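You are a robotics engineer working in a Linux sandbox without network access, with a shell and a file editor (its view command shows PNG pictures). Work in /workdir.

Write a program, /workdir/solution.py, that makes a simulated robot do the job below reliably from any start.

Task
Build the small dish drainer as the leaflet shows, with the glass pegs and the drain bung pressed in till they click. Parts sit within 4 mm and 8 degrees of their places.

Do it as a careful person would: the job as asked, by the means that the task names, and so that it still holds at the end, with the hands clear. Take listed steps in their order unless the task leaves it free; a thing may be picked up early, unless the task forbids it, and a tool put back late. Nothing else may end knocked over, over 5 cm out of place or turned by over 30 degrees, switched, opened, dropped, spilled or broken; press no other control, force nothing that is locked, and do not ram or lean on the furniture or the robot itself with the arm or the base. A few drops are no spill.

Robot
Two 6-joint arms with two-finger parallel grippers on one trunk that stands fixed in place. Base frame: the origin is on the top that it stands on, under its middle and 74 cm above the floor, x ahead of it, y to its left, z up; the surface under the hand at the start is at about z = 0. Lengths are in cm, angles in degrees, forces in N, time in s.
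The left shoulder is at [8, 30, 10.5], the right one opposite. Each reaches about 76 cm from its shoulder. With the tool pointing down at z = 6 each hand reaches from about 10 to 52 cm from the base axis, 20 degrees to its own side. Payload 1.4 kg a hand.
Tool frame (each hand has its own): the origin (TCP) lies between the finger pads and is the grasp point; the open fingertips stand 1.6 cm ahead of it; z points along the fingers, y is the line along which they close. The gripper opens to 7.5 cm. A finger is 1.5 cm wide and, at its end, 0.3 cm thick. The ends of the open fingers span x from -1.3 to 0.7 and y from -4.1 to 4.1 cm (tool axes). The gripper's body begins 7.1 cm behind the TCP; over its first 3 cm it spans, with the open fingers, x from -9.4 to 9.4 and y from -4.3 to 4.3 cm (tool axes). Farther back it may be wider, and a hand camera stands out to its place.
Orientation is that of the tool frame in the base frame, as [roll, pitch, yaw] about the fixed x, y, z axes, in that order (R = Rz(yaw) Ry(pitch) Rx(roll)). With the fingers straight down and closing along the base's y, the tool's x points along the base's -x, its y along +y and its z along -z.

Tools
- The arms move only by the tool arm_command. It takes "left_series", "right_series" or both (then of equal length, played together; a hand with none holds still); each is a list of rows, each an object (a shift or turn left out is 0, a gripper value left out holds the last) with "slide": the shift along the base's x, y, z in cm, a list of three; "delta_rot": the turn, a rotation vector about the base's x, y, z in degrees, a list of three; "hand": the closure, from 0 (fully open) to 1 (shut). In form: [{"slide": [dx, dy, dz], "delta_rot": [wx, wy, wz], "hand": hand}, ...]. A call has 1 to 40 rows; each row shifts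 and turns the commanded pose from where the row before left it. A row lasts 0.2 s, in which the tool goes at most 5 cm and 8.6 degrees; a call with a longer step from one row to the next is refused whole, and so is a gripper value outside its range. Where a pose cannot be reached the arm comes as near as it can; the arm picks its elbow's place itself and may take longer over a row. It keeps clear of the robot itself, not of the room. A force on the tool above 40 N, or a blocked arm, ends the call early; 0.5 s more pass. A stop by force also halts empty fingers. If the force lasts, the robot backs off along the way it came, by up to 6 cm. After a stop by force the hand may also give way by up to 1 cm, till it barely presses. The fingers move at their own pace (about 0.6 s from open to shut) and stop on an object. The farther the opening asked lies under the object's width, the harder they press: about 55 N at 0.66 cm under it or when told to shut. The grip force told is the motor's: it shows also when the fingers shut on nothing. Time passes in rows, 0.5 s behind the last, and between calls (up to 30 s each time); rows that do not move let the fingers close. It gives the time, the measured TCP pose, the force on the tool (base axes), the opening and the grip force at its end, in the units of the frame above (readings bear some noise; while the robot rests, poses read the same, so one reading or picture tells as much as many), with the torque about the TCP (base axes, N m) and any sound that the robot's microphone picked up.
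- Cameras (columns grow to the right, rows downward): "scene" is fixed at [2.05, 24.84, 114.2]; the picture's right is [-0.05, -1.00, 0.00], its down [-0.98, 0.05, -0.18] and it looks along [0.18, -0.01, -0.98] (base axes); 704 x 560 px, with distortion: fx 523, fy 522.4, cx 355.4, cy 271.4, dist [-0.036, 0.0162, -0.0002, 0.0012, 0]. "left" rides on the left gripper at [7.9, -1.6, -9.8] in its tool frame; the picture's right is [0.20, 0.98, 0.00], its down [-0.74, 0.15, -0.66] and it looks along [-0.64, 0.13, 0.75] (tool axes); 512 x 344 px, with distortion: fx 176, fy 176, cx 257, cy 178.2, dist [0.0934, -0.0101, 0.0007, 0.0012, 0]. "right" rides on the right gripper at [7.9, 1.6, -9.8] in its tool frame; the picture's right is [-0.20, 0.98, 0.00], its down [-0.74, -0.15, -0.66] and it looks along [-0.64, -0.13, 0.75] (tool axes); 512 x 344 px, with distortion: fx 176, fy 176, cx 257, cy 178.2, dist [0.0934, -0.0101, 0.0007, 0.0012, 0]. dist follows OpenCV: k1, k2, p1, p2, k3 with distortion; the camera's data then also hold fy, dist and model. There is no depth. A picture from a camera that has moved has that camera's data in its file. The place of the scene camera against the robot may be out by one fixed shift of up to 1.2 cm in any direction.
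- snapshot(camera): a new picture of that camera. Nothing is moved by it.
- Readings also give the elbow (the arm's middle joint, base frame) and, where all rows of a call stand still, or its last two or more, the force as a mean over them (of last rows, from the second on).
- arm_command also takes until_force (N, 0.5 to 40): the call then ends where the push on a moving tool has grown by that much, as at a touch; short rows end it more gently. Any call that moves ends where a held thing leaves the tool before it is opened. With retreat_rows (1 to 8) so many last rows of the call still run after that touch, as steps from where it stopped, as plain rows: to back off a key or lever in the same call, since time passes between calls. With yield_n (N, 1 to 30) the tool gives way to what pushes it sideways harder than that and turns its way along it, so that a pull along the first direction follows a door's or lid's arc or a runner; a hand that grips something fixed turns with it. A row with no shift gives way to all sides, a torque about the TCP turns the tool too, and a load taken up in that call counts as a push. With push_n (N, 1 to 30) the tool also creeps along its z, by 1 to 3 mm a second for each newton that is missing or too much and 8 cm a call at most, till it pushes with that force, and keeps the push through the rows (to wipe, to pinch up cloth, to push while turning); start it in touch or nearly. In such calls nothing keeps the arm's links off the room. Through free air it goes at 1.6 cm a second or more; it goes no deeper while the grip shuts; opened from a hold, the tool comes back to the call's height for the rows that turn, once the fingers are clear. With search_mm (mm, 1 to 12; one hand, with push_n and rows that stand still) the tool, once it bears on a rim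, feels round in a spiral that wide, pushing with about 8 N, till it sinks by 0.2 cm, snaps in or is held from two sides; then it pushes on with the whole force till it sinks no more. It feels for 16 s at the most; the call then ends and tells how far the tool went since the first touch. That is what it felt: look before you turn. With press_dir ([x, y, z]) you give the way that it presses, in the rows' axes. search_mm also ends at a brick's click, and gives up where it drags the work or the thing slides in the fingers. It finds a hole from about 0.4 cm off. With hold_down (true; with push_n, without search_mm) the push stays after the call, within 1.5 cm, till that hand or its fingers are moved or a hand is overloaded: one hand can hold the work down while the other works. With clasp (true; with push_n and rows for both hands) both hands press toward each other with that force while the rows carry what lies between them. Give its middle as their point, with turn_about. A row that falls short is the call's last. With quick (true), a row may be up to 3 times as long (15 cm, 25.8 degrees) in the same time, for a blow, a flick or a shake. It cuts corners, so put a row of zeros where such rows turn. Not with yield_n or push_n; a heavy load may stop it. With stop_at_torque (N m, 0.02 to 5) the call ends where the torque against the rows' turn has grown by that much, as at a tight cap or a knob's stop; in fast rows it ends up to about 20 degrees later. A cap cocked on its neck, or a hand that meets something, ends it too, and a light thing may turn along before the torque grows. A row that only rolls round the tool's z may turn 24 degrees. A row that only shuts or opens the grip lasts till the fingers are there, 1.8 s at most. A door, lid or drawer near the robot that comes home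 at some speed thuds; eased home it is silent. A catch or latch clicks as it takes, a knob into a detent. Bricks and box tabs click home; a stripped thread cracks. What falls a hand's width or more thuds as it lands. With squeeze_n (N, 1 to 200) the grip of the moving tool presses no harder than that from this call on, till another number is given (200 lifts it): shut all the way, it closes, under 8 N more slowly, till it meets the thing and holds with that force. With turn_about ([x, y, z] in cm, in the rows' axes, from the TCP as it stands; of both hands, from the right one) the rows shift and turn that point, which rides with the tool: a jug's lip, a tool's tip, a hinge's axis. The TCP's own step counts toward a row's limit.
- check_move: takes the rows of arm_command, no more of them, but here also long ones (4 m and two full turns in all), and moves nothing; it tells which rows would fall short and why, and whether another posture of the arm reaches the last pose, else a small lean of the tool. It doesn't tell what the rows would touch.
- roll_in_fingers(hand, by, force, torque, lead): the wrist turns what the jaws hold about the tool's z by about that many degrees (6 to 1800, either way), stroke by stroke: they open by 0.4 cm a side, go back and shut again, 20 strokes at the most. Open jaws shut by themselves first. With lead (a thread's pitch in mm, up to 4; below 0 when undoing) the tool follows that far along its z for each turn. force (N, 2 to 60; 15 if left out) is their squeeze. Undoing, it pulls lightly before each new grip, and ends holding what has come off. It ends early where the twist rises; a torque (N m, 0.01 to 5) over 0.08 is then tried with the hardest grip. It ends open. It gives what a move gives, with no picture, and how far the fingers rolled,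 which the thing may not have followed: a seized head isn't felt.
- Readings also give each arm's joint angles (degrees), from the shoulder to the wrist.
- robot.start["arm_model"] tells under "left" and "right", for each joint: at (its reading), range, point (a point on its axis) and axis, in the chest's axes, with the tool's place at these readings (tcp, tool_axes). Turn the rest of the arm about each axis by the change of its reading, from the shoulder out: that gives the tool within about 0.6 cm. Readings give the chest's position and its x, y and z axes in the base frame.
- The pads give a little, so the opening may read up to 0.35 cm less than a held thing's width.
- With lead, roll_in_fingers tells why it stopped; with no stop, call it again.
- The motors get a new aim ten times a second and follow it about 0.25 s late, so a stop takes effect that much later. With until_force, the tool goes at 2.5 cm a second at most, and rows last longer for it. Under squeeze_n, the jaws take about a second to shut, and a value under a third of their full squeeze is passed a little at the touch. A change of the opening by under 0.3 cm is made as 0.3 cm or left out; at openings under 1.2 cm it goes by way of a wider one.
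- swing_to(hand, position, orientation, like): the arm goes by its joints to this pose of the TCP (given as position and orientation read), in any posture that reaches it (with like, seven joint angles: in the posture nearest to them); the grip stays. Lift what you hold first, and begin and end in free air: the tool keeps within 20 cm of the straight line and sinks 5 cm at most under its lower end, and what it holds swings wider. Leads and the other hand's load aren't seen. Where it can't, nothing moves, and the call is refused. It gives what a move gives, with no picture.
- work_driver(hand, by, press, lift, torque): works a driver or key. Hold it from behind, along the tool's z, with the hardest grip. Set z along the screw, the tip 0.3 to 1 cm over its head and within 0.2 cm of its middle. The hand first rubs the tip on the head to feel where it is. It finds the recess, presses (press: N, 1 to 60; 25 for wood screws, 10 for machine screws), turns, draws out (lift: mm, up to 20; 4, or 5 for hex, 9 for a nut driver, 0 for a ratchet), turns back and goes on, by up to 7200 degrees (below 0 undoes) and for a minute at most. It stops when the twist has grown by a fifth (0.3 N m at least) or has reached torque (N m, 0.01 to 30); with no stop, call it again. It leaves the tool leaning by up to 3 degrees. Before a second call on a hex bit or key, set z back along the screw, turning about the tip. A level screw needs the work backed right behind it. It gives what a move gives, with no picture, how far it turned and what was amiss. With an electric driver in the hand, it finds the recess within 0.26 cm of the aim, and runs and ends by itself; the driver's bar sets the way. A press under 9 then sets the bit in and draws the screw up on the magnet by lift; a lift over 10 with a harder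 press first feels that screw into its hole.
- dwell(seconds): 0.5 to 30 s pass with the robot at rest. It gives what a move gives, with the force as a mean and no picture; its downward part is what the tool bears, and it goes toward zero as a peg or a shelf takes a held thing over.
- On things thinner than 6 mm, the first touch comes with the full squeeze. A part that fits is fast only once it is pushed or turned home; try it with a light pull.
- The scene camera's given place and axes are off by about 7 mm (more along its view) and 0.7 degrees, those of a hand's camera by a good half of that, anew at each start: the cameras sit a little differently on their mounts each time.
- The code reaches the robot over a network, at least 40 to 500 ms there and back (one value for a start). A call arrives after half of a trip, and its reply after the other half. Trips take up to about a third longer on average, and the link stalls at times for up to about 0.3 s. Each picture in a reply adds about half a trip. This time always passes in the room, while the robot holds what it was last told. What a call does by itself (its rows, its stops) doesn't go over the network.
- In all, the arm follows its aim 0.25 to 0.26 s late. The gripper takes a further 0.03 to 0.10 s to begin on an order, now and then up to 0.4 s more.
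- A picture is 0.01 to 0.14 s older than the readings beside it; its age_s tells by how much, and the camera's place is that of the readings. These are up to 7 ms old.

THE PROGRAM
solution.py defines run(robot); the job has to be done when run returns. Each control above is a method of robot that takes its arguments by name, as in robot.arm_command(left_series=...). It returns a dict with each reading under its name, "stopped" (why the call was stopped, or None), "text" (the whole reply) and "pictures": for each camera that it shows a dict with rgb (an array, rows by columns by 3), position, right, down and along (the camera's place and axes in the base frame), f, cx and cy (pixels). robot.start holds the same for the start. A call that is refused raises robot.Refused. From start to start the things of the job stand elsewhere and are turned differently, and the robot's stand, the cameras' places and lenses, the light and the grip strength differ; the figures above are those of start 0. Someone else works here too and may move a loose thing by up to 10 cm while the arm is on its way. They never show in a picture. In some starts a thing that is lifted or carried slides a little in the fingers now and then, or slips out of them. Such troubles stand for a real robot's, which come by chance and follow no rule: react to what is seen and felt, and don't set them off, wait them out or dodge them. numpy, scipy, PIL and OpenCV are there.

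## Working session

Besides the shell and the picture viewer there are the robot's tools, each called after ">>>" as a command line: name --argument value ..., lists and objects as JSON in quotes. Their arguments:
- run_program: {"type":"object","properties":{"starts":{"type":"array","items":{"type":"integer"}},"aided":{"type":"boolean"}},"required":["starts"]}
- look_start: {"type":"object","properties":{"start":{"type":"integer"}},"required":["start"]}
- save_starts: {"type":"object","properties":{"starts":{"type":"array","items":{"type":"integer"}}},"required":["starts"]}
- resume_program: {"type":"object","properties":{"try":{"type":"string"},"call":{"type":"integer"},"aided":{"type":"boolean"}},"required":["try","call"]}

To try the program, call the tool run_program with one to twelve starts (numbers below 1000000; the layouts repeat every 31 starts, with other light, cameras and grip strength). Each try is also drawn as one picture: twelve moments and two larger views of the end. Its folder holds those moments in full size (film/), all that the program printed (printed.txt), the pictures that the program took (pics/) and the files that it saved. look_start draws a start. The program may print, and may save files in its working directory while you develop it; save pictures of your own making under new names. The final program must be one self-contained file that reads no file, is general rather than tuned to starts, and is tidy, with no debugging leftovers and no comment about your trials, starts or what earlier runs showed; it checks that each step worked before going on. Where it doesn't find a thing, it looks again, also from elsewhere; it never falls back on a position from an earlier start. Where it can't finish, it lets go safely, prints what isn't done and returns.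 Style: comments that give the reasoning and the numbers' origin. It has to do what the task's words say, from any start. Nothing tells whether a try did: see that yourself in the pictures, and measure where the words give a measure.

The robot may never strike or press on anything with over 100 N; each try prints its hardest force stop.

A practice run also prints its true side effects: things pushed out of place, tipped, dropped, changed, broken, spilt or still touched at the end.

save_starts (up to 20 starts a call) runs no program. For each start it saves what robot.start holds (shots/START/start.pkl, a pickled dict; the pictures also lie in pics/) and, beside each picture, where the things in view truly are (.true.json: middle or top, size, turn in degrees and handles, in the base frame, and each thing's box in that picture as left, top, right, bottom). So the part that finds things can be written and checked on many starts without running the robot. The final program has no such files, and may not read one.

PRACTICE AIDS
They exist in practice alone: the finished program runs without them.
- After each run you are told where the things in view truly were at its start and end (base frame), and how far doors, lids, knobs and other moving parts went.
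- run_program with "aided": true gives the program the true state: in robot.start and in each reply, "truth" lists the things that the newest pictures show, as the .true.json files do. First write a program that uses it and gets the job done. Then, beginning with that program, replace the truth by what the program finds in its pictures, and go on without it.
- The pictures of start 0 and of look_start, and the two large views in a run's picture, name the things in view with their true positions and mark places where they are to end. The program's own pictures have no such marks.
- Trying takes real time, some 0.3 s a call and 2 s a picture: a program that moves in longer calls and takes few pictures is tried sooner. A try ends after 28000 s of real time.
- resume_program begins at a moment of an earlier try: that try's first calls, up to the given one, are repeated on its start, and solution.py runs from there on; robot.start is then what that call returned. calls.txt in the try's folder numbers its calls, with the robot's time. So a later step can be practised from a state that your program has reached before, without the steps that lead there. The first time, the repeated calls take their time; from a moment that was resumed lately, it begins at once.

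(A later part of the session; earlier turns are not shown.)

```bash
cd /workdir; cat src/1_geom.py src/2_shapes.py
```

```text
import functools
import itertools

import cv2
import numpy as np
from numpy.linalg import inv, norm
from scipy.spatial import ConvexHull
from scipy.spatial.transform import Rotation

# ---------------------------------------------------------------------------------------------
# Poses: 4x4 matrices in cm. Small motions are six numbers: a shift and a turn in degrees.
# ---------------------------------------------------------------------------------------------

X, Y, Z = np.eye(3)
RAD = np.pi / 180


def unit(v):
    return v / np.maximum(norm(v, axis=-1, keepdims=True), 1e-9)


def pose(shift=(0, 0, 0), turn=(0, 0, 0)):
    T = np.eye(4)
    T[:3, :3] = cv2.Rodrigues(RAD * np.array(turn, float))[0]
    T[:3, 3] = shift
    return T


def flat(x, y, yaw=0, z=0):
    return pose((x, y, z), yaw * Z)


def turn_of(R):
    return Rotation.from_matrix(R[:3, :3]).as_rotvec(degrees=True)


def yaw_of(T):
    return np.arctan2(T[1, 0], T[0, 0]) / RAD


def motion(T):
    return np.r_[T[:3, 3], turn_of(T)]


def carry(T, points):
    return np.asarray(points, float) @ T[:3, :3].T + T[:3, 3]


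def shifted(T, shift):
    return pose(shift) @ T


def spread(shift, turn, frame=np.eye(4)):
    """Covariance of a small motion that has these deviations along and about `frame`'s axes."""
    R, t = frame[:3, :3], frame[:3, 3]
    A = np.block([[R, RAD * np.cross(t, R.T).T], [np.zeros((3, 3)), R]])
    return A @ np.diag(np.r_[shift * np.ones(3), turn * np.ones(3)] ** 2) @ A.T


def facing(yaw, lean=(0, 0, 0)):
    """Fingers down, the hand camera looking toward `yaw`; then turned by `lean` (base axes)."""
    return pose(turn=lean) @ pose(turn=yaw * Z) @ pose(turn=180 * Y)


class Chain:
    """Kinematics from the arm's own description; `offsets` and `stand` correct it."""
    JOINTS = [0, 1, 3, 4, 5, 6]     # the third of the seven readings belongs to no joint
    # Degrees kept from the stops in planning, and in the corrections that follow. The wrist's
    # pitch works near its stop whenever the fingers point down, and its command runs ahead of it.
    MARGIN = np.array([3, 3, 3, 7, 3, 3])
    LAST = np.array([0.5, 0.5, 0.5, 3, 0.5, 0.5])

    def __init__(self, model, chest):
        self.home, limits, points, axes = (np.array(model[key], float)[self.JOINTS]
                                           for key in ('at', 'range', 'point', 'axis'))
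        self.low, self.high = limits.T
        self.points, self.axes = points + chest, unit(axes)
        self.tool = pose(np.add(model['tcp'], chest), turn_of(np.transpose(model['tool_axes'])))
        self.offsets, self.stand = np.zeros(6), np.eye(4)

    def links(self, q):
        """The tool's pose, and a point and the direction of each joint's axis."""
        T, points, axes = self.stand, [], []
        for point, axis, angle in zip(self.points, self.axes, q + self.offsets - self.home):
            points.append(carry(T, point))
            axes.append(T[:3, :3] @ axis)
            step = pose(turn=angle * axis)
            step[:3, 3] = point - carry(step, point)
            T = T @ step
        return T @ self.tool, np.array(points), np.array(axes)

    def forward(self, q):
        return self.links(q)[0]

    def solve(self, goal, q=None, pivot=(0, 0, 0), margin=MARGIN):
        """Joints for `goal`, and how far they miss it. At a stop the tool leans about `pivot`."""
        if q is None:
            x, y, _ = goal[:3, 3] - self.points[0]
            q = np.r_[self.axes[0, 2] * np.arctan2(y, x) / RAD, self.home[1:]]
        low, high, aim = self.low + margin, self.high - margin, carry(goal, pivot)
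        weight = 0.03               # cm that one degree is worth: the place comes first
        for _ in range(40):
            T, points, axes = self.links(q)
            at = carry(T, pivot)
            off = np.r_[aim - at, turn_of(goal[:3, :3] @ T[:3, :3].T)]
            J = np.vstack([RAD * np.cross(axes, at - points).T, weight * axes.T])
            error = off * np.repeat([1, weight], 3)
            for _ in range(2):
                step = np.linalg.solve(J.T @ J + 2e-5 * np.eye(6), J.T @ error)
                J = J * ~((q <= low) & (step < 0) | (q >= high) & (step > 0))
            if abs(step).max() < 0.005:
                break
            q = np.clip(q + step * min(1, 25 / abs(step).max()), low, high)
        return q, norm(off[:3]) + norm(off[3:]) / 5


# ---------------------------------------------------------------------------------------------
# Shapes. Sizes were measured from hand-camera pictures of the kit. Every frame has its origin
# in the middle of the thing's underside and z up.
# ---------------------------------------------------------------------------------------------

# Colour weights whose sum over (inside - outside) is positive across an edge of that kind.
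ANY = np.zeros(3)
LIGHT = np.ones(3) / 3
DARK = -LIGHT
WOOD = np.array([0.8, 0.0, -0.8])
TEAL = np.array([-1.5, 1.0, 0.5])
GREY = np.array([0.9, -3.0, 2.1])

POINT, TANGENT, FACE, BACK, KIND, RADIUS = (slice(k, k + 3) for k in range(0, 18, 3))


def spokes(count):
    angle = (np.arange(count) + 0.5) * 2 * np.pi / count
    return np.stack([np.cos(angle), np.sin(angle), 0 * angle], 1)


class Outline:
    """Short pieces of edge. Each has the thing's inside on its left, seen from outside.

    A piece shows only while its `face` looks toward the camera and its `back` away from it. With
    a `radius` it stands for the flank of a round bar that runs through its point.
    """

    def __init__(self):
        self.rows = np.zeros((0, 16))

    def add(self, points, tangent, kind, face=(0, 0, 0), back=(0, 0, 0), radius=0):
        rows = np.zeros((len(points), 16))
        for column, value in zip((POINT, TANGENT, FACE, BACK, KIND, RADIUS),
                                 (points, tangent, face, back, kind, radius)):
            rows[:, column] = value
        self.rows = np.vstack([self.rows, rows])
        return self

    def line(self, a, b, kind, gap=0.5, **more):
        a, b = np.array(a, float), np.array(b, float)
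        count = int(norm(b - a) / gap + 0.5) or 1
        along = (np.arange(count)[:, None] + 0.5) / count
        return self.add(a + along * (b - a), unit(b - a), kind, **more)

    def bar(self, a, b, radius, kind, gap=0.5):
        return self.line(a, b, kind, gap, radius=radius).line(b, a, kind, gap, radius=radius)

    def dome(self, centre, radius, kind, way, count=12):
        """The round end of an upright bar; `way` is 1 at its top and -1 at its foot."""
        out = spokes(count)
        return self.add(np.tile(centre, (count, 1)), np.cross(Z, out), kind, face=-way * out, radius=radius)

    def circle(self, centre, radius, kind, count=12, wall=0):
        out = spokes(count)
        return self.add(centre + radius * out, np.cross(Z, out), kind, face=wall * out)

    def rectangle(self, centre, half, kind, wall=0, corner=0.1, gap=0.5, radius=0):
        """Level sides; `wall` 1 keeps those near the camera, -1 the far ones."""
        corners = np.array([[-1, -1, 0], [1, -1, 0], [1, 1, 0], [-1, 1, 0]]) * (*half, 0) + centre
        for a, b in zip(corners, np.roll(corners, -1, 0)):
            t = unit(b - a)
            self.line(a + corner * t, b - corner * t, kind, gap,
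                      face=wall * np.cross(t, Z), radius=radius)
        return self

    def block(self, size, gap=0.7):
        """A wooden block: its foot and its lit top's edge in front, its top's edge behind."""
        *half, height = size
        self.rectangle(0 * Z, half, WOOD, 1, gap=gap)
        self.rectangle(height * Z, half, LIGHT, 1, gap=gap)
        return self.rectangle(height * Z, half, WOOD, -1, gap=gap)


def carry_rows(T, rows):
    rows = rows.copy()
    for column in (POINT, TANGENT, FACE, BACK):
        rows[:, column] = rows[:, column] @ T[:3, :3].T
    rows[:, POINT] += T[:3, 3]
    return rows


# Half length, half width and height.
TRAY = (20, 12, 2.3)
RAIL = (13.7, 1.1, 1.8)
HOOP = (4.8, 0.3, 9.4)
CUP = (2.8, 5.5, 8.5)
DIVIDER = (2.45, 0.2, 10.5)
PEG = (0.8, 0.8, 10.6)
BUNG = (1.4, 1.4, 2.5)
HOOP_STAND = (11.7, 5.8, 3.0)
DIVIDER_STAND = (3.03, 2.52, 2.04)
PEG_STAND = (4.5, 4.5, 1.5)

FLOOR = 0.8                                     # the tray's floor
PINS = [(x, y, 2.1) for x in (-17.1, 8.1) for y in (0, 9)]
SOCKETS = [(x, -7.5, 2.08) for x in (-15.5, -8, -0.5, 7)]
RING = (15, -7.5, 1.48)
FRAME = (15, 4.5, 1.88)
HOLES = 3.4 * np.arange(-3, 4)                  # along a rail, and along the hoops' stand
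LEG, BAR, WIRE = 4.5, 9.1, 0.26                 # a hoop: half its span, its bar's height, its radius


def tray_outline():
    edges = Outline()
    edges.rectangle(1.68 * Z, (19.75, 11.75), GREY, -1, corner=1.5, gap=0.8, radius=0.25)
    edges.rectangle(0.8 * Z, (20, 11.95), GREY, 1, corner=1.5, gap=0.8)
    for pin in PINS:
        edges.circle(pin, 0.38, LIGHT, 10)
    for socket in SOCKETS:
        edges.circle(socket - 0.06 * Z, 0.52, DARK, 12).circle(socket, 1.0, LIGHT, 18)
    edges.circle(RING, 1.48, LIGHT, 22).circle(RING - 0.06 * Z, 1.05, DARK, 16)
    edges.rectangle(FRAME, (3.18, 5.86), LIGHT, 1, gap=0.6)
    return edges.rectangle(FRAME, (2.91, 5.59), DARK, -1, gap=0.6)


def rail_outline():
    edges = Outline().block(np.add(RAIL, (0.03, 0.03, 0)), 0.5)
    for x in HOLES:
        edges.circle((x, 0, RAIL[2] - 0.07), 0.3, DARK)
    for x in (-12.6, 12.6):
        edges.circle((x, 0, RAIL[2] - 0.07), 0.41, DARK)
    return edges


def hoop_outline():
    """Two legs, shoulders of 2 cm radius and a level bar."""
    edges, angle = Outline(), np.linspace(0, np.pi / 2, 6)
    half = np.c_[np.r_[LEG, LEG - 2 + 2 * np.cos(angle)], np.zeros(7), np.r_[0, BAR - 2 + 2 * np.sin(angle)]]
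    path = np.vstack([half, half[::-1] * (-1, 1, 1)])
    for a, b in zip(path, path[1:]):
        edges.bar(a, b, WIRE, ANY)
    for x in (-LEG, LEG):
        edges.dome((x, 0, WIRE), WIRE, ANY, -1, 8)
    return edges


def cup_outline():
    """The rim inside and out, the foot, and the four rounded corners."""
    edges, top = Outline(), CUP[2] * Z
    edges.rectangle(top, (2.79, 5.48), LIGHT, -1, corner=0.8, gap=0.4)
    edges.rectangle(top, (2.48, 5.18), DARK, corner=0.7, gap=0.4)
    edges.rectangle(0.1 * Z, (2.72, 5.39), LIGHT, 1, corner=0.8, gap=0.3)
    for x, y in itertools.product((-1, 1), repeat=2):
        ends = np.array([(2.19 * x, 4.84 * y, 0.6), (2.19 * x, 4.84 * y, 8)])
        edges.line(*ends[::x * y], LIGHT, face=x * X, back=y * Y, radius=0.63)
        edges.line(*ends[::-x * y], LIGHT, face=y * Y, back=x * X, radius=0.63)
    return edges


def divider_outline():
    """A plate with bevelled upper corners. An edge is on its silhouette where one of the edge's
    two faces shows and the other does not."""
    edges, rim = Outline(), np.array([(2.42, 0, 0), (2.42, 0, 9.5), (1.82, 0, 10.47)])
    rim = np.vstack([rim, rim[::-1] * (-1, 1, 1)])
    for side, (start, end) in itertools.product((-1, 1), zip(rim, np.roll(rim, -1, 0))):
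        narrow = np.cross(Y, unit(end - start))
        ends = np.array([start, end]) + side * DIVIDER[1] * Y
        edges.line(*ends[::-side], TEAL, 0.4, face=side * Y, back=narrow)
        edges.line(*ends[::side], TEAL, 0.4, face=narrow, back=side * Y)
    return edges


def peg_outline():
    """A tapering shaft with a round head, on a thinner stub."""
    edges = Outline().bar(0.2 * Z, 0.6 * Z, 0.55, TEAL, 0.2)
    for z in np.arange(1.6, 9.5):
        edges.bar(z * Z, (z + 1) * Z, 0.815 - 0.0125 * z, TEAL, 0.35)
    edges.circle(0 * Z, 0.47, TEAL, 14, wall=1).circle(1.28 * Z, 0.75, TEAL, 20, wall=1)
    return edges.dome(9.85 * Z, 0.68, TEAL, 1, 20)


def bung_outline():
    """Only the silhouette shows. Seen aslant, the knob takes over from the flange's far side."""
    edges, out = Outline().circle(0.95 * Z, 1.37, DARK, 48, wall=1), spokes(48)
    edges.add(1.25 * Z + 1.37 * out, np.cross(Z, out), DARK, face=out + 0.65 * Z, back=out)
    out = spokes(24)
    return edges.add(2.5 * Z + 0.71 * out, np.cross(Z, out), DARK, face=-out - 0.4 * Z)


def box(size, x=0, y=0, z=0):
    """Middle and half widths of a box that stands at this place."""
    a, b, height = size
    return np.array([(x, y, z + height / 2), (a, b, height / 2)])


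def sheet(a, b, z, gap=1.0):
    """Points over a level rectangle with these half widths."""
    xs, ys = (np.linspace(-h, h, 1 + int(2 * h / gap + 0.9)) for h in (a, b))
    return np.array([(x, y, z) for x in xs for y in ys])


def border(a, b, z, gap=1.0):
    points = sheet(a, b, z, gap)
    return points[(abs(points[:, :2]) > (a - 0.01, b - 0.01)).any(1)]


def lathed(*rings):
    """Points round the z axis, from (radius, height) pairs."""
    return np.vstack([radius * spokes(16) + z * Z for radius, z in rings])


def mirrored(*points):
    return np.vstack([np.multiply(points, (x, y, 1)) for x in (-1, 1) for y in (-1, 1)])


class Solid:
    """A part as convex pieces, which gives its edges whichever way up it lies. `marks` are edges
    within its silhouette, and after one of the `flips` it looks much the same."""

    def __init__(self, kind, pieces, flips, marks=Outline()):
        self.kind, self.pieces, self.flips, self.marks = kind, pieces, flips, marks

    def outline(self, eye):
        sight = unit(self.pieces[0].mean(0) - eye)
        right = unit(np.cross(sight, (1, 0.7, 0.01)))

        def seen(points):
            return (points - eye) @ np.c_[right, np.cross(right, sight)] / ((points - eye) @ sight)[:, None]

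        hulls, edges = [ConvexHull(seen(piece)) for piece in self.pieces], Outline()
        for piece, hull in zip(self.pieces, hulls):
            for a, b in zip(hull.vertices, np.roll(hull.vertices, -1)):
                edges.line(piece[a], piece[b], self.kind, 0.3)
        at = seen(edges.rows[:, POINT])
        bare = np.all([(at @ hull.equations[:, :2].T + hull.equations[:, 2]).max(1) > -1e-4
                       for hull in hulls], axis=0)
        return np.vstack([edges.rows[bare], self.marks.rows])


class Kind:
    """What a thing is like: its edges, its bulk, and patches (points, colour, weight) by which it
    is first found. It looks the same after a turn by `repeat` degrees."""

    def __init__(self, name, outline, boxes, patches=(), repeat=180):
        self.name, self.outline, self.boxes = name, outline, boxes
        self.patches, self.repeat = patches, repeat
        a, b, self.top = np.max([middle + half for middle, half in boxes], axis=0)
        self.feet = np.array(list(itertools.product((-a, a), (-b, b), [0])))
        self.middle = self.top / 2 * Z

    def grains(self):
        """Points 5 mm apart that fill the thing, 2.5 mm within its faces."""
        if self.name == 'hoop':
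            return self.outline.rows[:, POINT]
        inner = [(middle, np.maximum(half - 0.25, 0)) for middle, half in self.boxes]
        return np.vstack([middle + sheet(a, b, z, 0.5) for middle, (a, b, c) in inner
                          for z in np.linspace(-c, c, 1 + int(4 * c + 0.9))])


PEG_SEATS = [flat(x, y, z=0.3) for x in (-2.8, 2.8) for y in (-2.8, 2.8)]

tray_kind = Kind('base', tray_outline(), [box((20, 12, FLOOR))]
                 + [box((20, 0.25, 1.95), y=y) for y in (-11.75, 11.75)]
                 + [box((0.25, 12, 1.95), x=x) for x in (-19.75, 19.75)]
                 + [box((0.14, 5.86, FRAME[2]), FRAME[0] + x, FRAME[1]) for x in (-3.05, 3.05)]
                 + [box((3.18, 0.14, FRAME[2]), FRAME[0], FRAME[1] + y) for y in (-5.73, 5.73)]
                 + [box((0.85, 0.85, z), x, y) for x, y, z in SOCKETS] + [box((1.2, 1.2, RING[2]), *RING[:2])],
                 [(border(19, 11, 1.5), 'tray', 1), (sheet(16, 8, 1.5, 3), 'tray', 0.5),
                  (border(21.5, 13.5, 1.5), 'tray', -1)])
rail_kind = Kind('rail', rail_outline(), [box(RAIL)],
                 [(sheet(13, 0.5, 1.5), 'rail', 0.6), (border(14.5, 2.5, 1.5), 'rail', -0.6),
                  (np.outer((-13.2, 13.2), X) + 1.5 * Z, 'rail', 0.3),
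                  (np.outer((-14.7, 14.7), X) + 1.5 * Z, 'rail', -0.3)])
hoop_kind = Kind('hoop', hoop_outline(), [box((0.3, 0.3, 9.1), x) for x in (-LEG, LEG)]
                 + [box((4.5, 0.3, 0.8), z=8.6)])
cup_kind = Kind('cup', cup_outline(), [box((2.8, 5.5, 0.25))]
                + [box((0.13, 5.5, 8.5), x) for x in (-2.67, 2.67)]
                + [box((2.8, 0.13, 8.5), y=y) for y in (-5.37, 5.37)],
                [(sheet(2.4, 5.1, 8), 'white', 0.5), (sheet(2.4, 5.1, 0.5), 'white', 0.5),
                 (border(4, 6.7, 0), 'table', 0.4), (border(4, 6.7, 8), 'white', -0.5)])
divider_kind = Kind('divider', divider_outline(), [box(DIVIDER)],
                    [(np.vstack([sheet(2, 0, z) for z in (3.5, 6.5, 9.5)]), 'teal', 1)])
peg_kind = Kind('peg', peg_outline(), [box(PEG)], [(np.outer((3, 6, 9), Z), 'teal', 0.3)], repeat=1)
bung_kind = Kind('bung', bung_outline(), [box((1.4, 1.4, 0.3), z=0.95), box((0.9, 0.9, 1)), box((0.7, 0.7, 2.5))],
                 [(sheet(0.7, 0.7, 1.2, 0.5), 'black', 1), (border(2.3, 2.3, 1.2), 'black', -1.5),
                  (border(2.3, 2.3, 0), 'table', 0.3)], repeat=1)
hoop_stand_kind = Kind('hoop stand', Outline().block(HOOP_STAND), [box(HOOP_STAND)],
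                       [(border(11.1, 5.3, 3), 'wood', 1), (sheet(9, 3, 3, 2), 'wood', 0.3),
                        (border(13, 7.1, 3), 'wood', -0.8)])
divider_stand_kind = Kind('divider stand', Outline().block(DIVIDER_STAND, 0.4), [box(DIVIDER_STAND)],
                          [(border(2.5, 1.8, 2), 'wood', 0.6), (border(4.3, 3.6, 2), 'wood', -0.5)])
peg_stand_kind = Kind('peg stand', Outline().block(PEG_STAND, 0.5), [box(PEG_STAND)],
                      [(border(4, 4, 1.5), 'wood', 1), (sheet(2, 2, 1.5), 'wood', 0.6),
                       (border(5.7, 5.7, 1.5), 'wood', -1)], repeat=90)

def rail_holes():
    edges = Outline()
    for x, way in itertools.product([*HOLES, -12.6, 12.6], (-1, 1)):
        out = spokes(12)
        edges.add((x, 0, 0.9 + 0.83 * way) + (0.41 if abs(x) > 12 else 0.3) * out,
                  way * np.cross(Z, out), DARK, face=way * Z)
    return edges


def cup_mouth():
    edges = Outline().rectangle(CUP[2] * Z, (2.48, 5.18), DARK, corner=0.7, gap=0.3)
    edges.rows[:, FACE] = Z
    return edges


CUP_RIM = [(x, y, z) for z in (0, CUP[2]) for x, y in ((2.8, 4.85), (2.63, 5.3), (2.2, 5.48))]
SOLIDS = {
    rail_kind: Solid(WOOD, [mirrored((13.73, 1.13, 0), (13.73, 1.13, 1.8))],
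                     [30 * X, 60 * X, 90 * X, -30 * X, -60 * X], rail_holes()),
    cup_kind: Solid(LIGHT, [mirrored(*CUP_RIM)], [180 * X], cup_mouth()),
    divider_kind: Solid(TEAL, [mirrored((2.42, 0.2, 0), (2.42, 0.2, 9.5), (1.82, 0.2, 10.47))], [180 * X]),
    peg_kind: Solid(TEAL, [lathed((0.8, 1.3), (0.68, 9.85), (0.55, 10.25), (0.25, 10.5)),
                           lathed((0.5, 0), (0.55, 1.3))], [180 * X]),
    bung_kind: Solid(DARK, [lathed((1.37, 0.95), (1.37, 1.25)), lathed((0.87, 0), (1, 0.3), (1, 1)),
                            lathed((0.71, 1), (0.71, 2.5))],
                     [*45 * spokes(6), *90 * spokes(8), *135 * spokes(6), 180 * X])}
PAINT = {rail_kind: 'rail', hoop_kind: 'wire', cup_kind: 'white', divider_kind: 'teal', peg_kind: 'teal',
         bung_kind: 'spot'}

# The robot's own feet, which the hand has to keep away from.
mast_kind = Kind('mast', Outline(), [box((radius * a, radius * b, height)) for a, b, _ in spokes(16)[:4]
                                     for radius, height in ((5.2, 4), (3.4, 25))])
shoulder_kind = Kind('shoulder', Outline(), [box((3.6, 10, 1)), box((4, 4, 15))])
```

```bash
cd /workdir; cat src/3_vision.py src/5_arm.py src/6_calib.py
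```

```text
# ---------------------------------------------------------------------------------------------
# Pictures, and the fit of an outline to their edges
# ---------------------------------------------------------------------------------------------

# A finger in the tool frame, y counted from its pad, as two convex pieces.
FINGER = [np.array([(0.6, 0, 1.65), (0.6, 0.3, 1.65), (-1.0, 0, 1.6), (-1.0, 0.3, 1.6),
                    (0.6, 0, -1.4), (0.6, 0.82, -1.4), (-3.2, 0, -1.4), (-3.2, 0.8, -1.4)]),
          np.array([(0.6, 0, -1.4), (0.6, 0.82, -1.4), (-3.2, 0, -1.4), (-3.2, 0.8, -1.4),
                    (0.6, 0, -6.6), (0.6, 2.5, -5.3), (0.6, 2.5, -7), (-8.5, 0, -6.6),
                    (-8.5, 2.5, -6.6)])]


def fingers(opening):
    return [(piece + opening / 2 * Y) * (1, side, 1) for piece in FINGER for side in (-1, 1)]


def finger_outline(opening):
    """The fingers' crisp edges; they show where the camera truly sits on its hand."""
    edges = Outline()
    for side in (-1, 1):
        for a, b, face in (((0.6, 0.38, 0.8), (0.6, 0.79, -1.3), 0),
                           ((0.6, 0.96, -1.63), (0.6, 2.35, -4.98), 0),
                           ((-4.76, 0.21, -3.16), (-1.53, 0, 0.46), -1),
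                           ((0.6, 0, -1.3), (0.6, 0, 0.8), 1),
                           ((0.5, 0.04, 1.655), (0.5, 0.14, 1.655), 0)):
            ends = (np.array([a, b]) + opening / 2 * Y) * (1, side, 1)
            edges.line(*ends[::-side], DARK, 0.05 if b[2] > 1.6 else 0.15, face=face * side * Y)
    return edges.rows


class View:
    """One picture of a hand camera, with the arm's joints and opening at that moment."""

    def __init__(self, picture, arm):
        self.arm, self.opening = arm, arm.opening
        self.lens = [picture[key] for key in ('f', 'fy', 'cx', 'cy', 'dist')]
        self.rgb = cv2.GaussianBlur(picture['rgb'].astype(np.float32), (0, 0), 0.6)
        self.q = arm.told.solve(camera_of(picture) @ inv(arm.told_mount), arm.q, margin=-5)[0]
        self.rgb = self.rgb[:int(0.72 * len(self.rgb))]     # below that lies the gripper's body
        self.blinds = [ConvexHull(carry(inv(arm.mount), piece)).equations
                       for piece in fingers(self.opening)]

    @property
    def camera(self):
        return self.arm.chain.forward(self.q) @ self.arm.mount

    def pixels(self, points):
        f, fy, cx, cy, (k1, k2, p1, p2, k3) = self.lens
        x, y = np.moveaxis(points[..., :2] / np.maximum(points[..., 2:], 0.5), -1, 0)
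        r2 = np.minimum(x * x + y * y, 5)       # beyond the corners the polynomial folds back
        bulge = 1 + r2 * (k1 + r2 * (k2 + r2 * k3))
        return np.stack([cx + f * (x * bulge + 2 * p1 * x * y + p2 * (r2 + 2 * x * x)),
                         cy + fy * (y * bulge + 2 * p2 * x * y + p1 * (r2 + 2 * y * y))], -1)

    def shows(self, points):
        """Pixels of these points (camera frame), and which of them are in plain sight."""
        at, size = self.pixels(points), np.array(self.rgb.shape[1::-1])
        seen = (points[..., 2] > 2) & ((at >= 3) & (at <= size - 4)).all(-1)
        for planes in self.blinds:
            # Where each sight line enters and leaves a finger, taken 1.2 mm (2 px) too stout.
            slope = points[seen] @ planes[:, :3].T + 1e-9
            meets = (0.12 - planes[:, 3]) / slope
            enters, leaves = np.where(slope < 0, meets, 0).max(1), np.where(slope > 0, meets, 1).min(1)
            seen[seen] = enters > leaves
        return at, seen

    def trace(self, rows, T):
        """Project outline rows: pixels, outward normals, which show, and pixels per motion."""
        R = T[:3, :3]
        points, tangent = carry(T, rows[:, POINT]), rows[:, TANGENT] @ R.T
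        points = points + rows[:, RADIUS] * unit(np.cross(points, tangent))
        at, seen = self.shows(points)
        slope = np.stack([self.pixels(points + 0.01 * axis) - at for axis in (X, Y, Z)], 2) / 0.01
        along = unit((slope @ tangent[..., None])[..., 0])
        normal = along[:, ::-1] * (-1, 1)
        sight = unit(points) @ R
        seen &= ~rows[:, FACE].any(1) | ((rows[:, FACE] * sight).sum(1) < -0.03)
        seen &= (rows[:, BACK] * sight).sum(1) >= 0
        pull = (normal[:, None] @ slope)[:, 0] @ R
        return at, normal, seen, np.c_[pull, RAD * np.cross(rows[:, POINT], pull)]

    def contrast(self, at, normal, kinds, reach):
        """Edge strength at half-pixel steps across each piece, in units of the grain."""
        steps = np.arange(-2 * reach - 2, 2 * reach + 3) / 2
        colours = 0
        for aside in (-0.8, 0, 0.8):
            spots = at[:, None] + steps[:, None] * normal[:, None]
            spots = (spots + aside * normal[:, None, ::-1] * (1, -1)).astype(np.float32)
            colours = colours + cv2.remap(self.rgb, spots, None, cv2.INTER_CUBIC,
                                          borderMode=cv2.BORDER_REPLICATE) / 3
        fall = colours[:, :-2] - colours[:, 2:]
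        strength = np.where(kinds.any(1)[:, None], (fall * kinds[:, None]).sum(2),
                            norm(fall, axis=2) / 2)
        return steps[1:-1], strength / (1.5 + 0.02 * colours[:, 1:-1].mean(2))


def camera_of(picture):
    axes = np.transpose([picture[key] for key in ('right', 'down', 'along')])
    return pose(picture['position'], turn_of(axes))


class Fit:
    """An outline's pose before the camera, starting from `guess` with covariance `doubt`.

    `pose` is the result, `step` the motion from the guess, `weight` the inverse covariance that
    the picture alone gives it, and `share` the part of the `count` pieces in sight that met an edge.
    """

    def __init__(self, view, rows, guess, doubt):
        self.view, self.rows, self.guess = view, rows, guess
        self.root = np.linalg.cholesky(doubt + 1e-9 * np.eye(6))
        self.x, self.weight, self.share, self.count = np.zeros(6), np.zeros((6, 6)), 0, 0
        if self.search():
            for reach in (4, 3, 2, 2):
                self.refine(reach)

    @property
    def step(self):
        return self.root @ self.x

    @property
    def pose(self):
        return self.guess @ pose(*self.step.reshape(2, 3))

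    def measure(self, reach=None):
        at, normal, seen, J = self.view.trace(self.rows, self.pose)
        self.count = seen.sum()
        if self.count < 10:
            return None
        J = J[seen]
        reach = reach or int(np.clip(3 * np.percentile(norm(J @ self.root, axis=1), 80), 4, 30))
        return (J, *self.view.contrast(at[seen], normal[seen], self.rows[seen, KIND], reach))

    def search(self):
        """Draw poses from the doubt and close in on those that put most pieces on edges."""
        measured = self.measure()
        if measured is None:
            return False
        J, steps, strength = measured
        pieces = slice(None, None, 1 + len(J) // 250)
        J, strength = J[pieces] @ self.root, np.maximum(strength[pieces], 0)
        merit = (strength / (1.5 + strength)).astype(np.float32)
        random, mean, root = np.random.default_rng(0), np.zeros(6), np.eye(6)
        for _ in range(6):
            drawn = mean + random.standard_normal((600, 6)) @ root.T
            slack = 1 + 2 * int(0.5 * np.median(norm(J @ root, axis=1)))
            wide = cv2.blur(cv2.dilate(merit, np.ones((1, slack))), (slack, 1))
            index = np.clip(2 * (drawn @ J.T - steps[0]) + 0.5, 0, len(steps) - 1).astype(int)
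            score = wide[np.arange(len(J)), index].mean(1) - 0.004 * (drawn ** 2).sum(1)
            best = drawn[np.argsort(-score)[:30]]
            mean, root = best.mean(0), np.linalg.cholesky(np.cov(best.T) + 0.1 * root @ root.T)
        self.x = best[:5].mean(0)
        return True

    def refine(self, reach):
        """Least squares on each piece's nearest clear edge; stray ones fade out."""
        measured = self.measure(reach)
        if measured is None:
            self.share = 0
            return
        J, steps, strength = measured
        left, middle, right = strength[:, :-2], strength[:, 1:-1], strength[:, 2:]
        peak = (middle > left) & (middle >= right) & (middle > 0.5)
        merit = peak * np.sqrt(np.maximum(middle, 0)) * np.exp(-(steps[1:-1] / reach) ** 2)
        pick = np.arange(len(J)), merit.argmax(1)
        left, middle, right = left[pick], middle[pick], right[pick]
        offset = steps[1:-1][pick[1]] + (right - left) / np.maximum(8 * middle - 4 * (left + right), 1e-6)
        trust = peak[pick] * np.clip(middle / 2, 0, 1)
        A, start = J @ self.root, self.x
        for _ in range(4):
            miss = offset - A @ (self.x - start)
            # Neighbouring pieces share their errors, so each counts as good to 0.7 px only.
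            weight = trust / (1 + (4 * miss / reach) ** 2) / max(0.7, reach / 3) ** 2
            self.x = self.x + np.linalg.solve(A.T * weight @ A + np.eye(6),
                                              A.T @ (weight * miss) - self.x)
        self.weight = J.T * weight @ J
        self.share = np.mean((trust > 0.3) & (abs(miss) < 1))


# ---------------------------------------------------------------------------------------------
# The arm
# ---------------------------------------------------------------------------------------------

TALLEST = 12.5              # of the things that share the table
OVER_ALL = TALLEST + 1.5
FINGERTIP = np.array([0, 0, 1.65])


class Trouble(Exception):
    """A step did not work; the text says what was seen or felt."""


class Lost(Trouble):
    """Trying again would not help."""


class Missing(Trouble):
    """A thing has to be looked for before the work can go on."""

    def __init__(self, thing, why='is not at its place'):
        super().__init__(f'the {thing.kind.name} {why}')
        thing.missing = True


class Fallen(Missing):
    """A part may now lie anywhere near, and any way up."""

    def __init__(self, part, why):
        super().__init__(part, why)
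        part.parent, part.local, part.fallen = None, part.pose, True


class Arm:
    """One arm with its camera. `told` are the robot's own figures, `chain` the corrected ones."""

    def __init__(self, robot, side):
        start = robot.start
        self.robot, self.side = robot, side
        self.told, self.chain = (Chain(start['arm_model'][side], start['chest position'])
                                 for _ in range(2))
        self.chain.low[2] = 29      # the elbow is stretched at 14 degrees, where moves fall short
        self.note(start)
        self.told_mount = inv(self.told.forward(self.q)) @ camera_of(start['pictures'][side])
        self.mount = self.told_mount
        self.clicked = False
        self.load = None            # the part between the pads, and the opening it was taken at
        self.width = 0
        self.table = None           # the table's colour as this camera sees it

    def note(self, reply):
        def reading(name):
            return np.array(reply[f'{self.side}_{name}'], float)
        turn = Rotation.from_euler('xyz', reading('orientation'), degrees=True)
        read = pose(reading('position'), turn.as_rotvec(degrees=True))
        self.q = self.told.solve(read, reading('joint angles')[Chain.JOINTS], margin=-5)[0]
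        self.opening, self.force = float(reading('opening')), reading('contact_force')
        return reply

    @property
    def pose(self):
        return self.chain.forward(self.q)

    @property
    def shoulder(self):
        return self.chain.points[0]

    def call(self, control, **arguments):
        try:
            reply = getattr(self.robot, control)(**arguments)
        except self.robot.Refused as refusal:
            raise Trouble(f'the robot refused a move ({refusal})') from None
        self.clicked |= 'snap' in str(reply.get('heard'))
        return reply

    def look(self):
        view = View(self.call('snapshot', camera=self.side)['pictures'][self.side], self)
        self.q = view.q
        return view

    def send(self, rows, **options):
        reply = self.note(self.call('arm_command', **{self.side + '_series': rows}, **options))
        # A stiff wrist needs its command further ahead, and so has less range than most.
        if 'joint 4 at its end' in reply['text']:
            self.chain.high[3] = max(self.chain.high[3] - 2, self.told.high[3] - 6)
        if self.load and self.opening < self.width / 2:
            part, self.load = self.load, None
            raise Fallen(part, 'slipped out of the fingers')
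        return reply

    def rows(self, path, step=np.inf, swing=np.inf):
        """Rows through these joint vectors, of `step` cm and `swing` degrees at most. They count
        from the reading, so the soft joints' present lag is made up for."""
        poses, rows = [self.told.forward(q) for q in [self.q, *path]], []
        for a, b in zip(poses, poses[1:]):
            shift, turn = b[:3, 3] - a[:3, 3], turn_of(b[:3, :3] @ a[:3, :3].T)
            count = 1 + int(max(norm(shift) / step, norm(turn) / swing))
            rows += [{'slide': list(shift / count), 'delta_rot': list(turn / count)}] * count
        return rows

    def follow(self, path, step=2.5, rest=2, **options):
        """Pass through these joint vectors; `rest` still rows let the wrist settle."""
        rows = self.rows(path, step, min(8, 3 * step)) + [{}] * rest
        for first in range(0, len(rows), 40):
            reply = self.send(rows[first:first + 40], **options)
            if reply['stopped'] or 'out of reach' in reply['text']:
                break
        return reply

    def move(self, goal, pivot=(0, 0, 0), **options):
        """A straight move, solved every 2 cm."""
        count = 1 + int(norm((goal - self.pose)[:3, 3]) / 2)
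        back, path = motion(inv(goal) @ self.pose), [self.q]
        for left in np.linspace(1, 0, count + 1)[1:]:
            path.append(self.chain.solve(goal @ pose(*left * back.reshape(2, 3)), path[-1], pivot, Chain.LAST)[0])
        return self.follow(path[1:], **options)

    def miss(self, goal, points):
        """How far these tool points are, sideways, from where `goal` has them."""
        return norm((carry(self.pose, points) - carry(goal, points))[:, :2], axis=1).max()

    def land(self, goal, points, play, tries=6):
        """Come to `goal` till these tool points are within `play`. Friction leaves each joint behind
        on the side it came from, and one that reverses costs 2 to 4 mm. So every joint comes in by
        at least a degree, and the way it will go on when the tool sinks. That scatters by 0.6 mm."""
        pivot, chain = np.mean(points, axis=0), self.chain
        q = chain.solve(goal, self.q, pivot, Chain.LAST)[0]
        back = chain.solve(shifted(goal, 1.2 * Z), q, pivot, Chain.LAST)[0] - q
        back = np.where(back < 0, -1, 1) * np.maximum(abs(back), (1, 1, 1, 1.5, 1.5, 1.5))
        back = np.clip(q + back, chain.low + Chain.LAST / 2, chain.high - Chain.LAST / 2) - q
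        end = q
        for _ in range(tries):
            self.follow([end + share * back for share in (1, 1, 0.75, 0.5, 0.25, 0)], step=1)
            miss = self.miss(goal, points)
            say(' L%.2f' % miss, end='')  #D
            if miss < play and abs(carry(self.pose, pivot) - carry(goal, pivot))[2] < 0.25:
                return
            end = q if miss > 0.2 else (q + self.q) / 2     # half of a small miss is only scatter

    def push(self, force, **options):
        return self.send([{}] * 8, push_n=force, press_dir=[0, 0, -1], **options)

    def grip(self, opening, **options):
        return self.send([{'hand': float(np.clip(1 - opening / 7.5, 0, 1))}], **options)

    def climb(self, q, height, pivot):
        """Joints along the way straight up till `pivot` (tool frame) is that high. The wrist
        cannot keep the fingers upright far up, so the tool then leans outward about the pivot."""
        T = self.chain.forward(q)
        rise, path = height - carry(T, pivot)[2], [q]
        count = int(np.ceil(rise / 2))
        for k in range(count):
            path.append(self.chain.solve(shifted(T, rise * (k + 1) / count * Z), path[-1], pivot)[0])
        return path

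    def route(self, q, height, pivot):
        """Up to `height`, across by the joints (which keeps them in range), and down to `q`."""
        up, down = self.climb(self.q, height, pivot), self.climb(q, height, pivot)
        a, b = self.chain.forward(up[-1]), self.chain.forward(down[-1])
        count = 1 + int(max(norm(a[:3, 3] - b[:3, 3]) / 2.3, abs(up[-1] - down[-1]).max() / 6))
        across = [self.climb(between, height, pivot)[-1]
                  for between in np.linspace(up[-1], down[-1], count + 1)[1:-1]]
        return up[1:] + across + down[::-1]

    def obstacles(self, goal):
        """The robot's word on going to `goal` and 6 mm round it; it keeps clear of itself."""
        q = self.chain.solve(goal)[0]
        path = self.route(q, OVER_ALL, FINGERTIP)
        path = path[::-1 - len(path) // 20][::-1]
        path += [self.chain.solve(shifted(goal, 0.6 * (way - Z / 2)), q)[0] for way in spokes(4)]
        return self.call('check_move', **{self.side + '_series': self.rows(path)})['text']


# ---------------------------------------------------------------------------------------------
# Calibration: the readings are off by up to 6 degrees, mostly through fixed joint offsets
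# ---------------------------------------------------------------------------------------------

class Calibration:
    """Joint offsets, camera mount, shoulder place and the tray's pose, from views of the tray.

    The first arm fixes the map, so its shoulder may only shift in height; a second arm shifts
    to agree with the tray as the first one saw it (`tray_known`).
    """

    def __init__(self, arm, tray, tray_known):
        self.arm, self.first_tray, self.sightings = arm, tray, {}
        shift, place = (1.5, (0.1, 0.1, 0.1)) if tray_known else (0.01, (2, 2, 4))
        shoulder = (shift, shift, 0.3, 0.5, 1.0)
        self.mount_doubt = spread(0.35, 0.35, arm.told_mount)
        self.prior = np.diag(np.r_[[2.5] * 6, [1] * 6, shoulder, place] ** -2)
        self.prior[6:12, 6:12] = inv(self.mount_doubt)
        self.x, self.pull = np.zeros(20), np.zeros(20)
        self.solve()

    def apply(self, x):
        arm = self.arm
        arm.chain.offsets = x[:6]
        arm.mount = inv(pose(x[6:9], x[9:12])) @ arm.told_mount
        arm.chain.stand = pose(arm.shoulder + x[12:15], (*x[15:17], 0)) @ pose(-arm.shoulder)
        self.tray = self.first_tray @ flat(*x[17:])

    def misses(self, sightings):
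        """How each sighted pose differs from the predicted one, and the slope of that."""
        def at(x):
            self.apply(x)
            return np.array([motion(inv(self.tray) @ view.camera @ seen) for view, seen in sightings])
        nudged = np.stack([at(self.x + 1e-3 * e) for e in np.eye(20)], -1)
        miss = at(self.x)
        return miss, (nudged - miss[..., None]) / 1e-3

    def solve(self):
        for _ in range(3):
            H, g = self.prior.copy(), self.pull - self.prior @ self.x
            if self.sightings:
                misses = self.misses([(view, fit.pose) for view, fit in self.sightings.items()])
                for fit, miss, J in zip(self.sightings.values(), *misses):
                    W = inv(inv(fit.weight + np.eye(6)) + spread(*WOBBLE, inv(fit.pose)))
                    W = W / max(1, miss @ W @ miss / 15)    # a wrong fit must not drag the rest
                    H, g = H + J.T @ W @ J, g - J.T @ W @ miss
            self.x = self.x + np.linalg.solve(H, g)
        self.doubt = inv(H)
        self.apply(self.x)

    def add_fingers(self, view):
        blinds, view.blinds = view.blinds, []
        fit = Fit(view, finger_outline(view.opening), inv(self.arm.told_mount), self.mount_doubt)
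        view.blinds = blinds
        if fit.share > 0.6:
            self.prior[6:12, 6:12] += fit.weight
            self.pull[6:12] += fit.weight @ fit.step
            self.solve()

    def add_tray(self, view, rows):
        guess = inv(view.camera) @ self.tray
        J = self.misses([(view, guess)])[1][0]
        fit = Fit(view, rows, guess, J @ self.doubt @ J.T + 2 * spread(*WOBBLE, inv(guess)))
        self.sightings.pop(view, None)
        if fit.share > 0.6 and fit.count > 60:
            self.sightings[view] = fit
        self.solve()
        return fit
```

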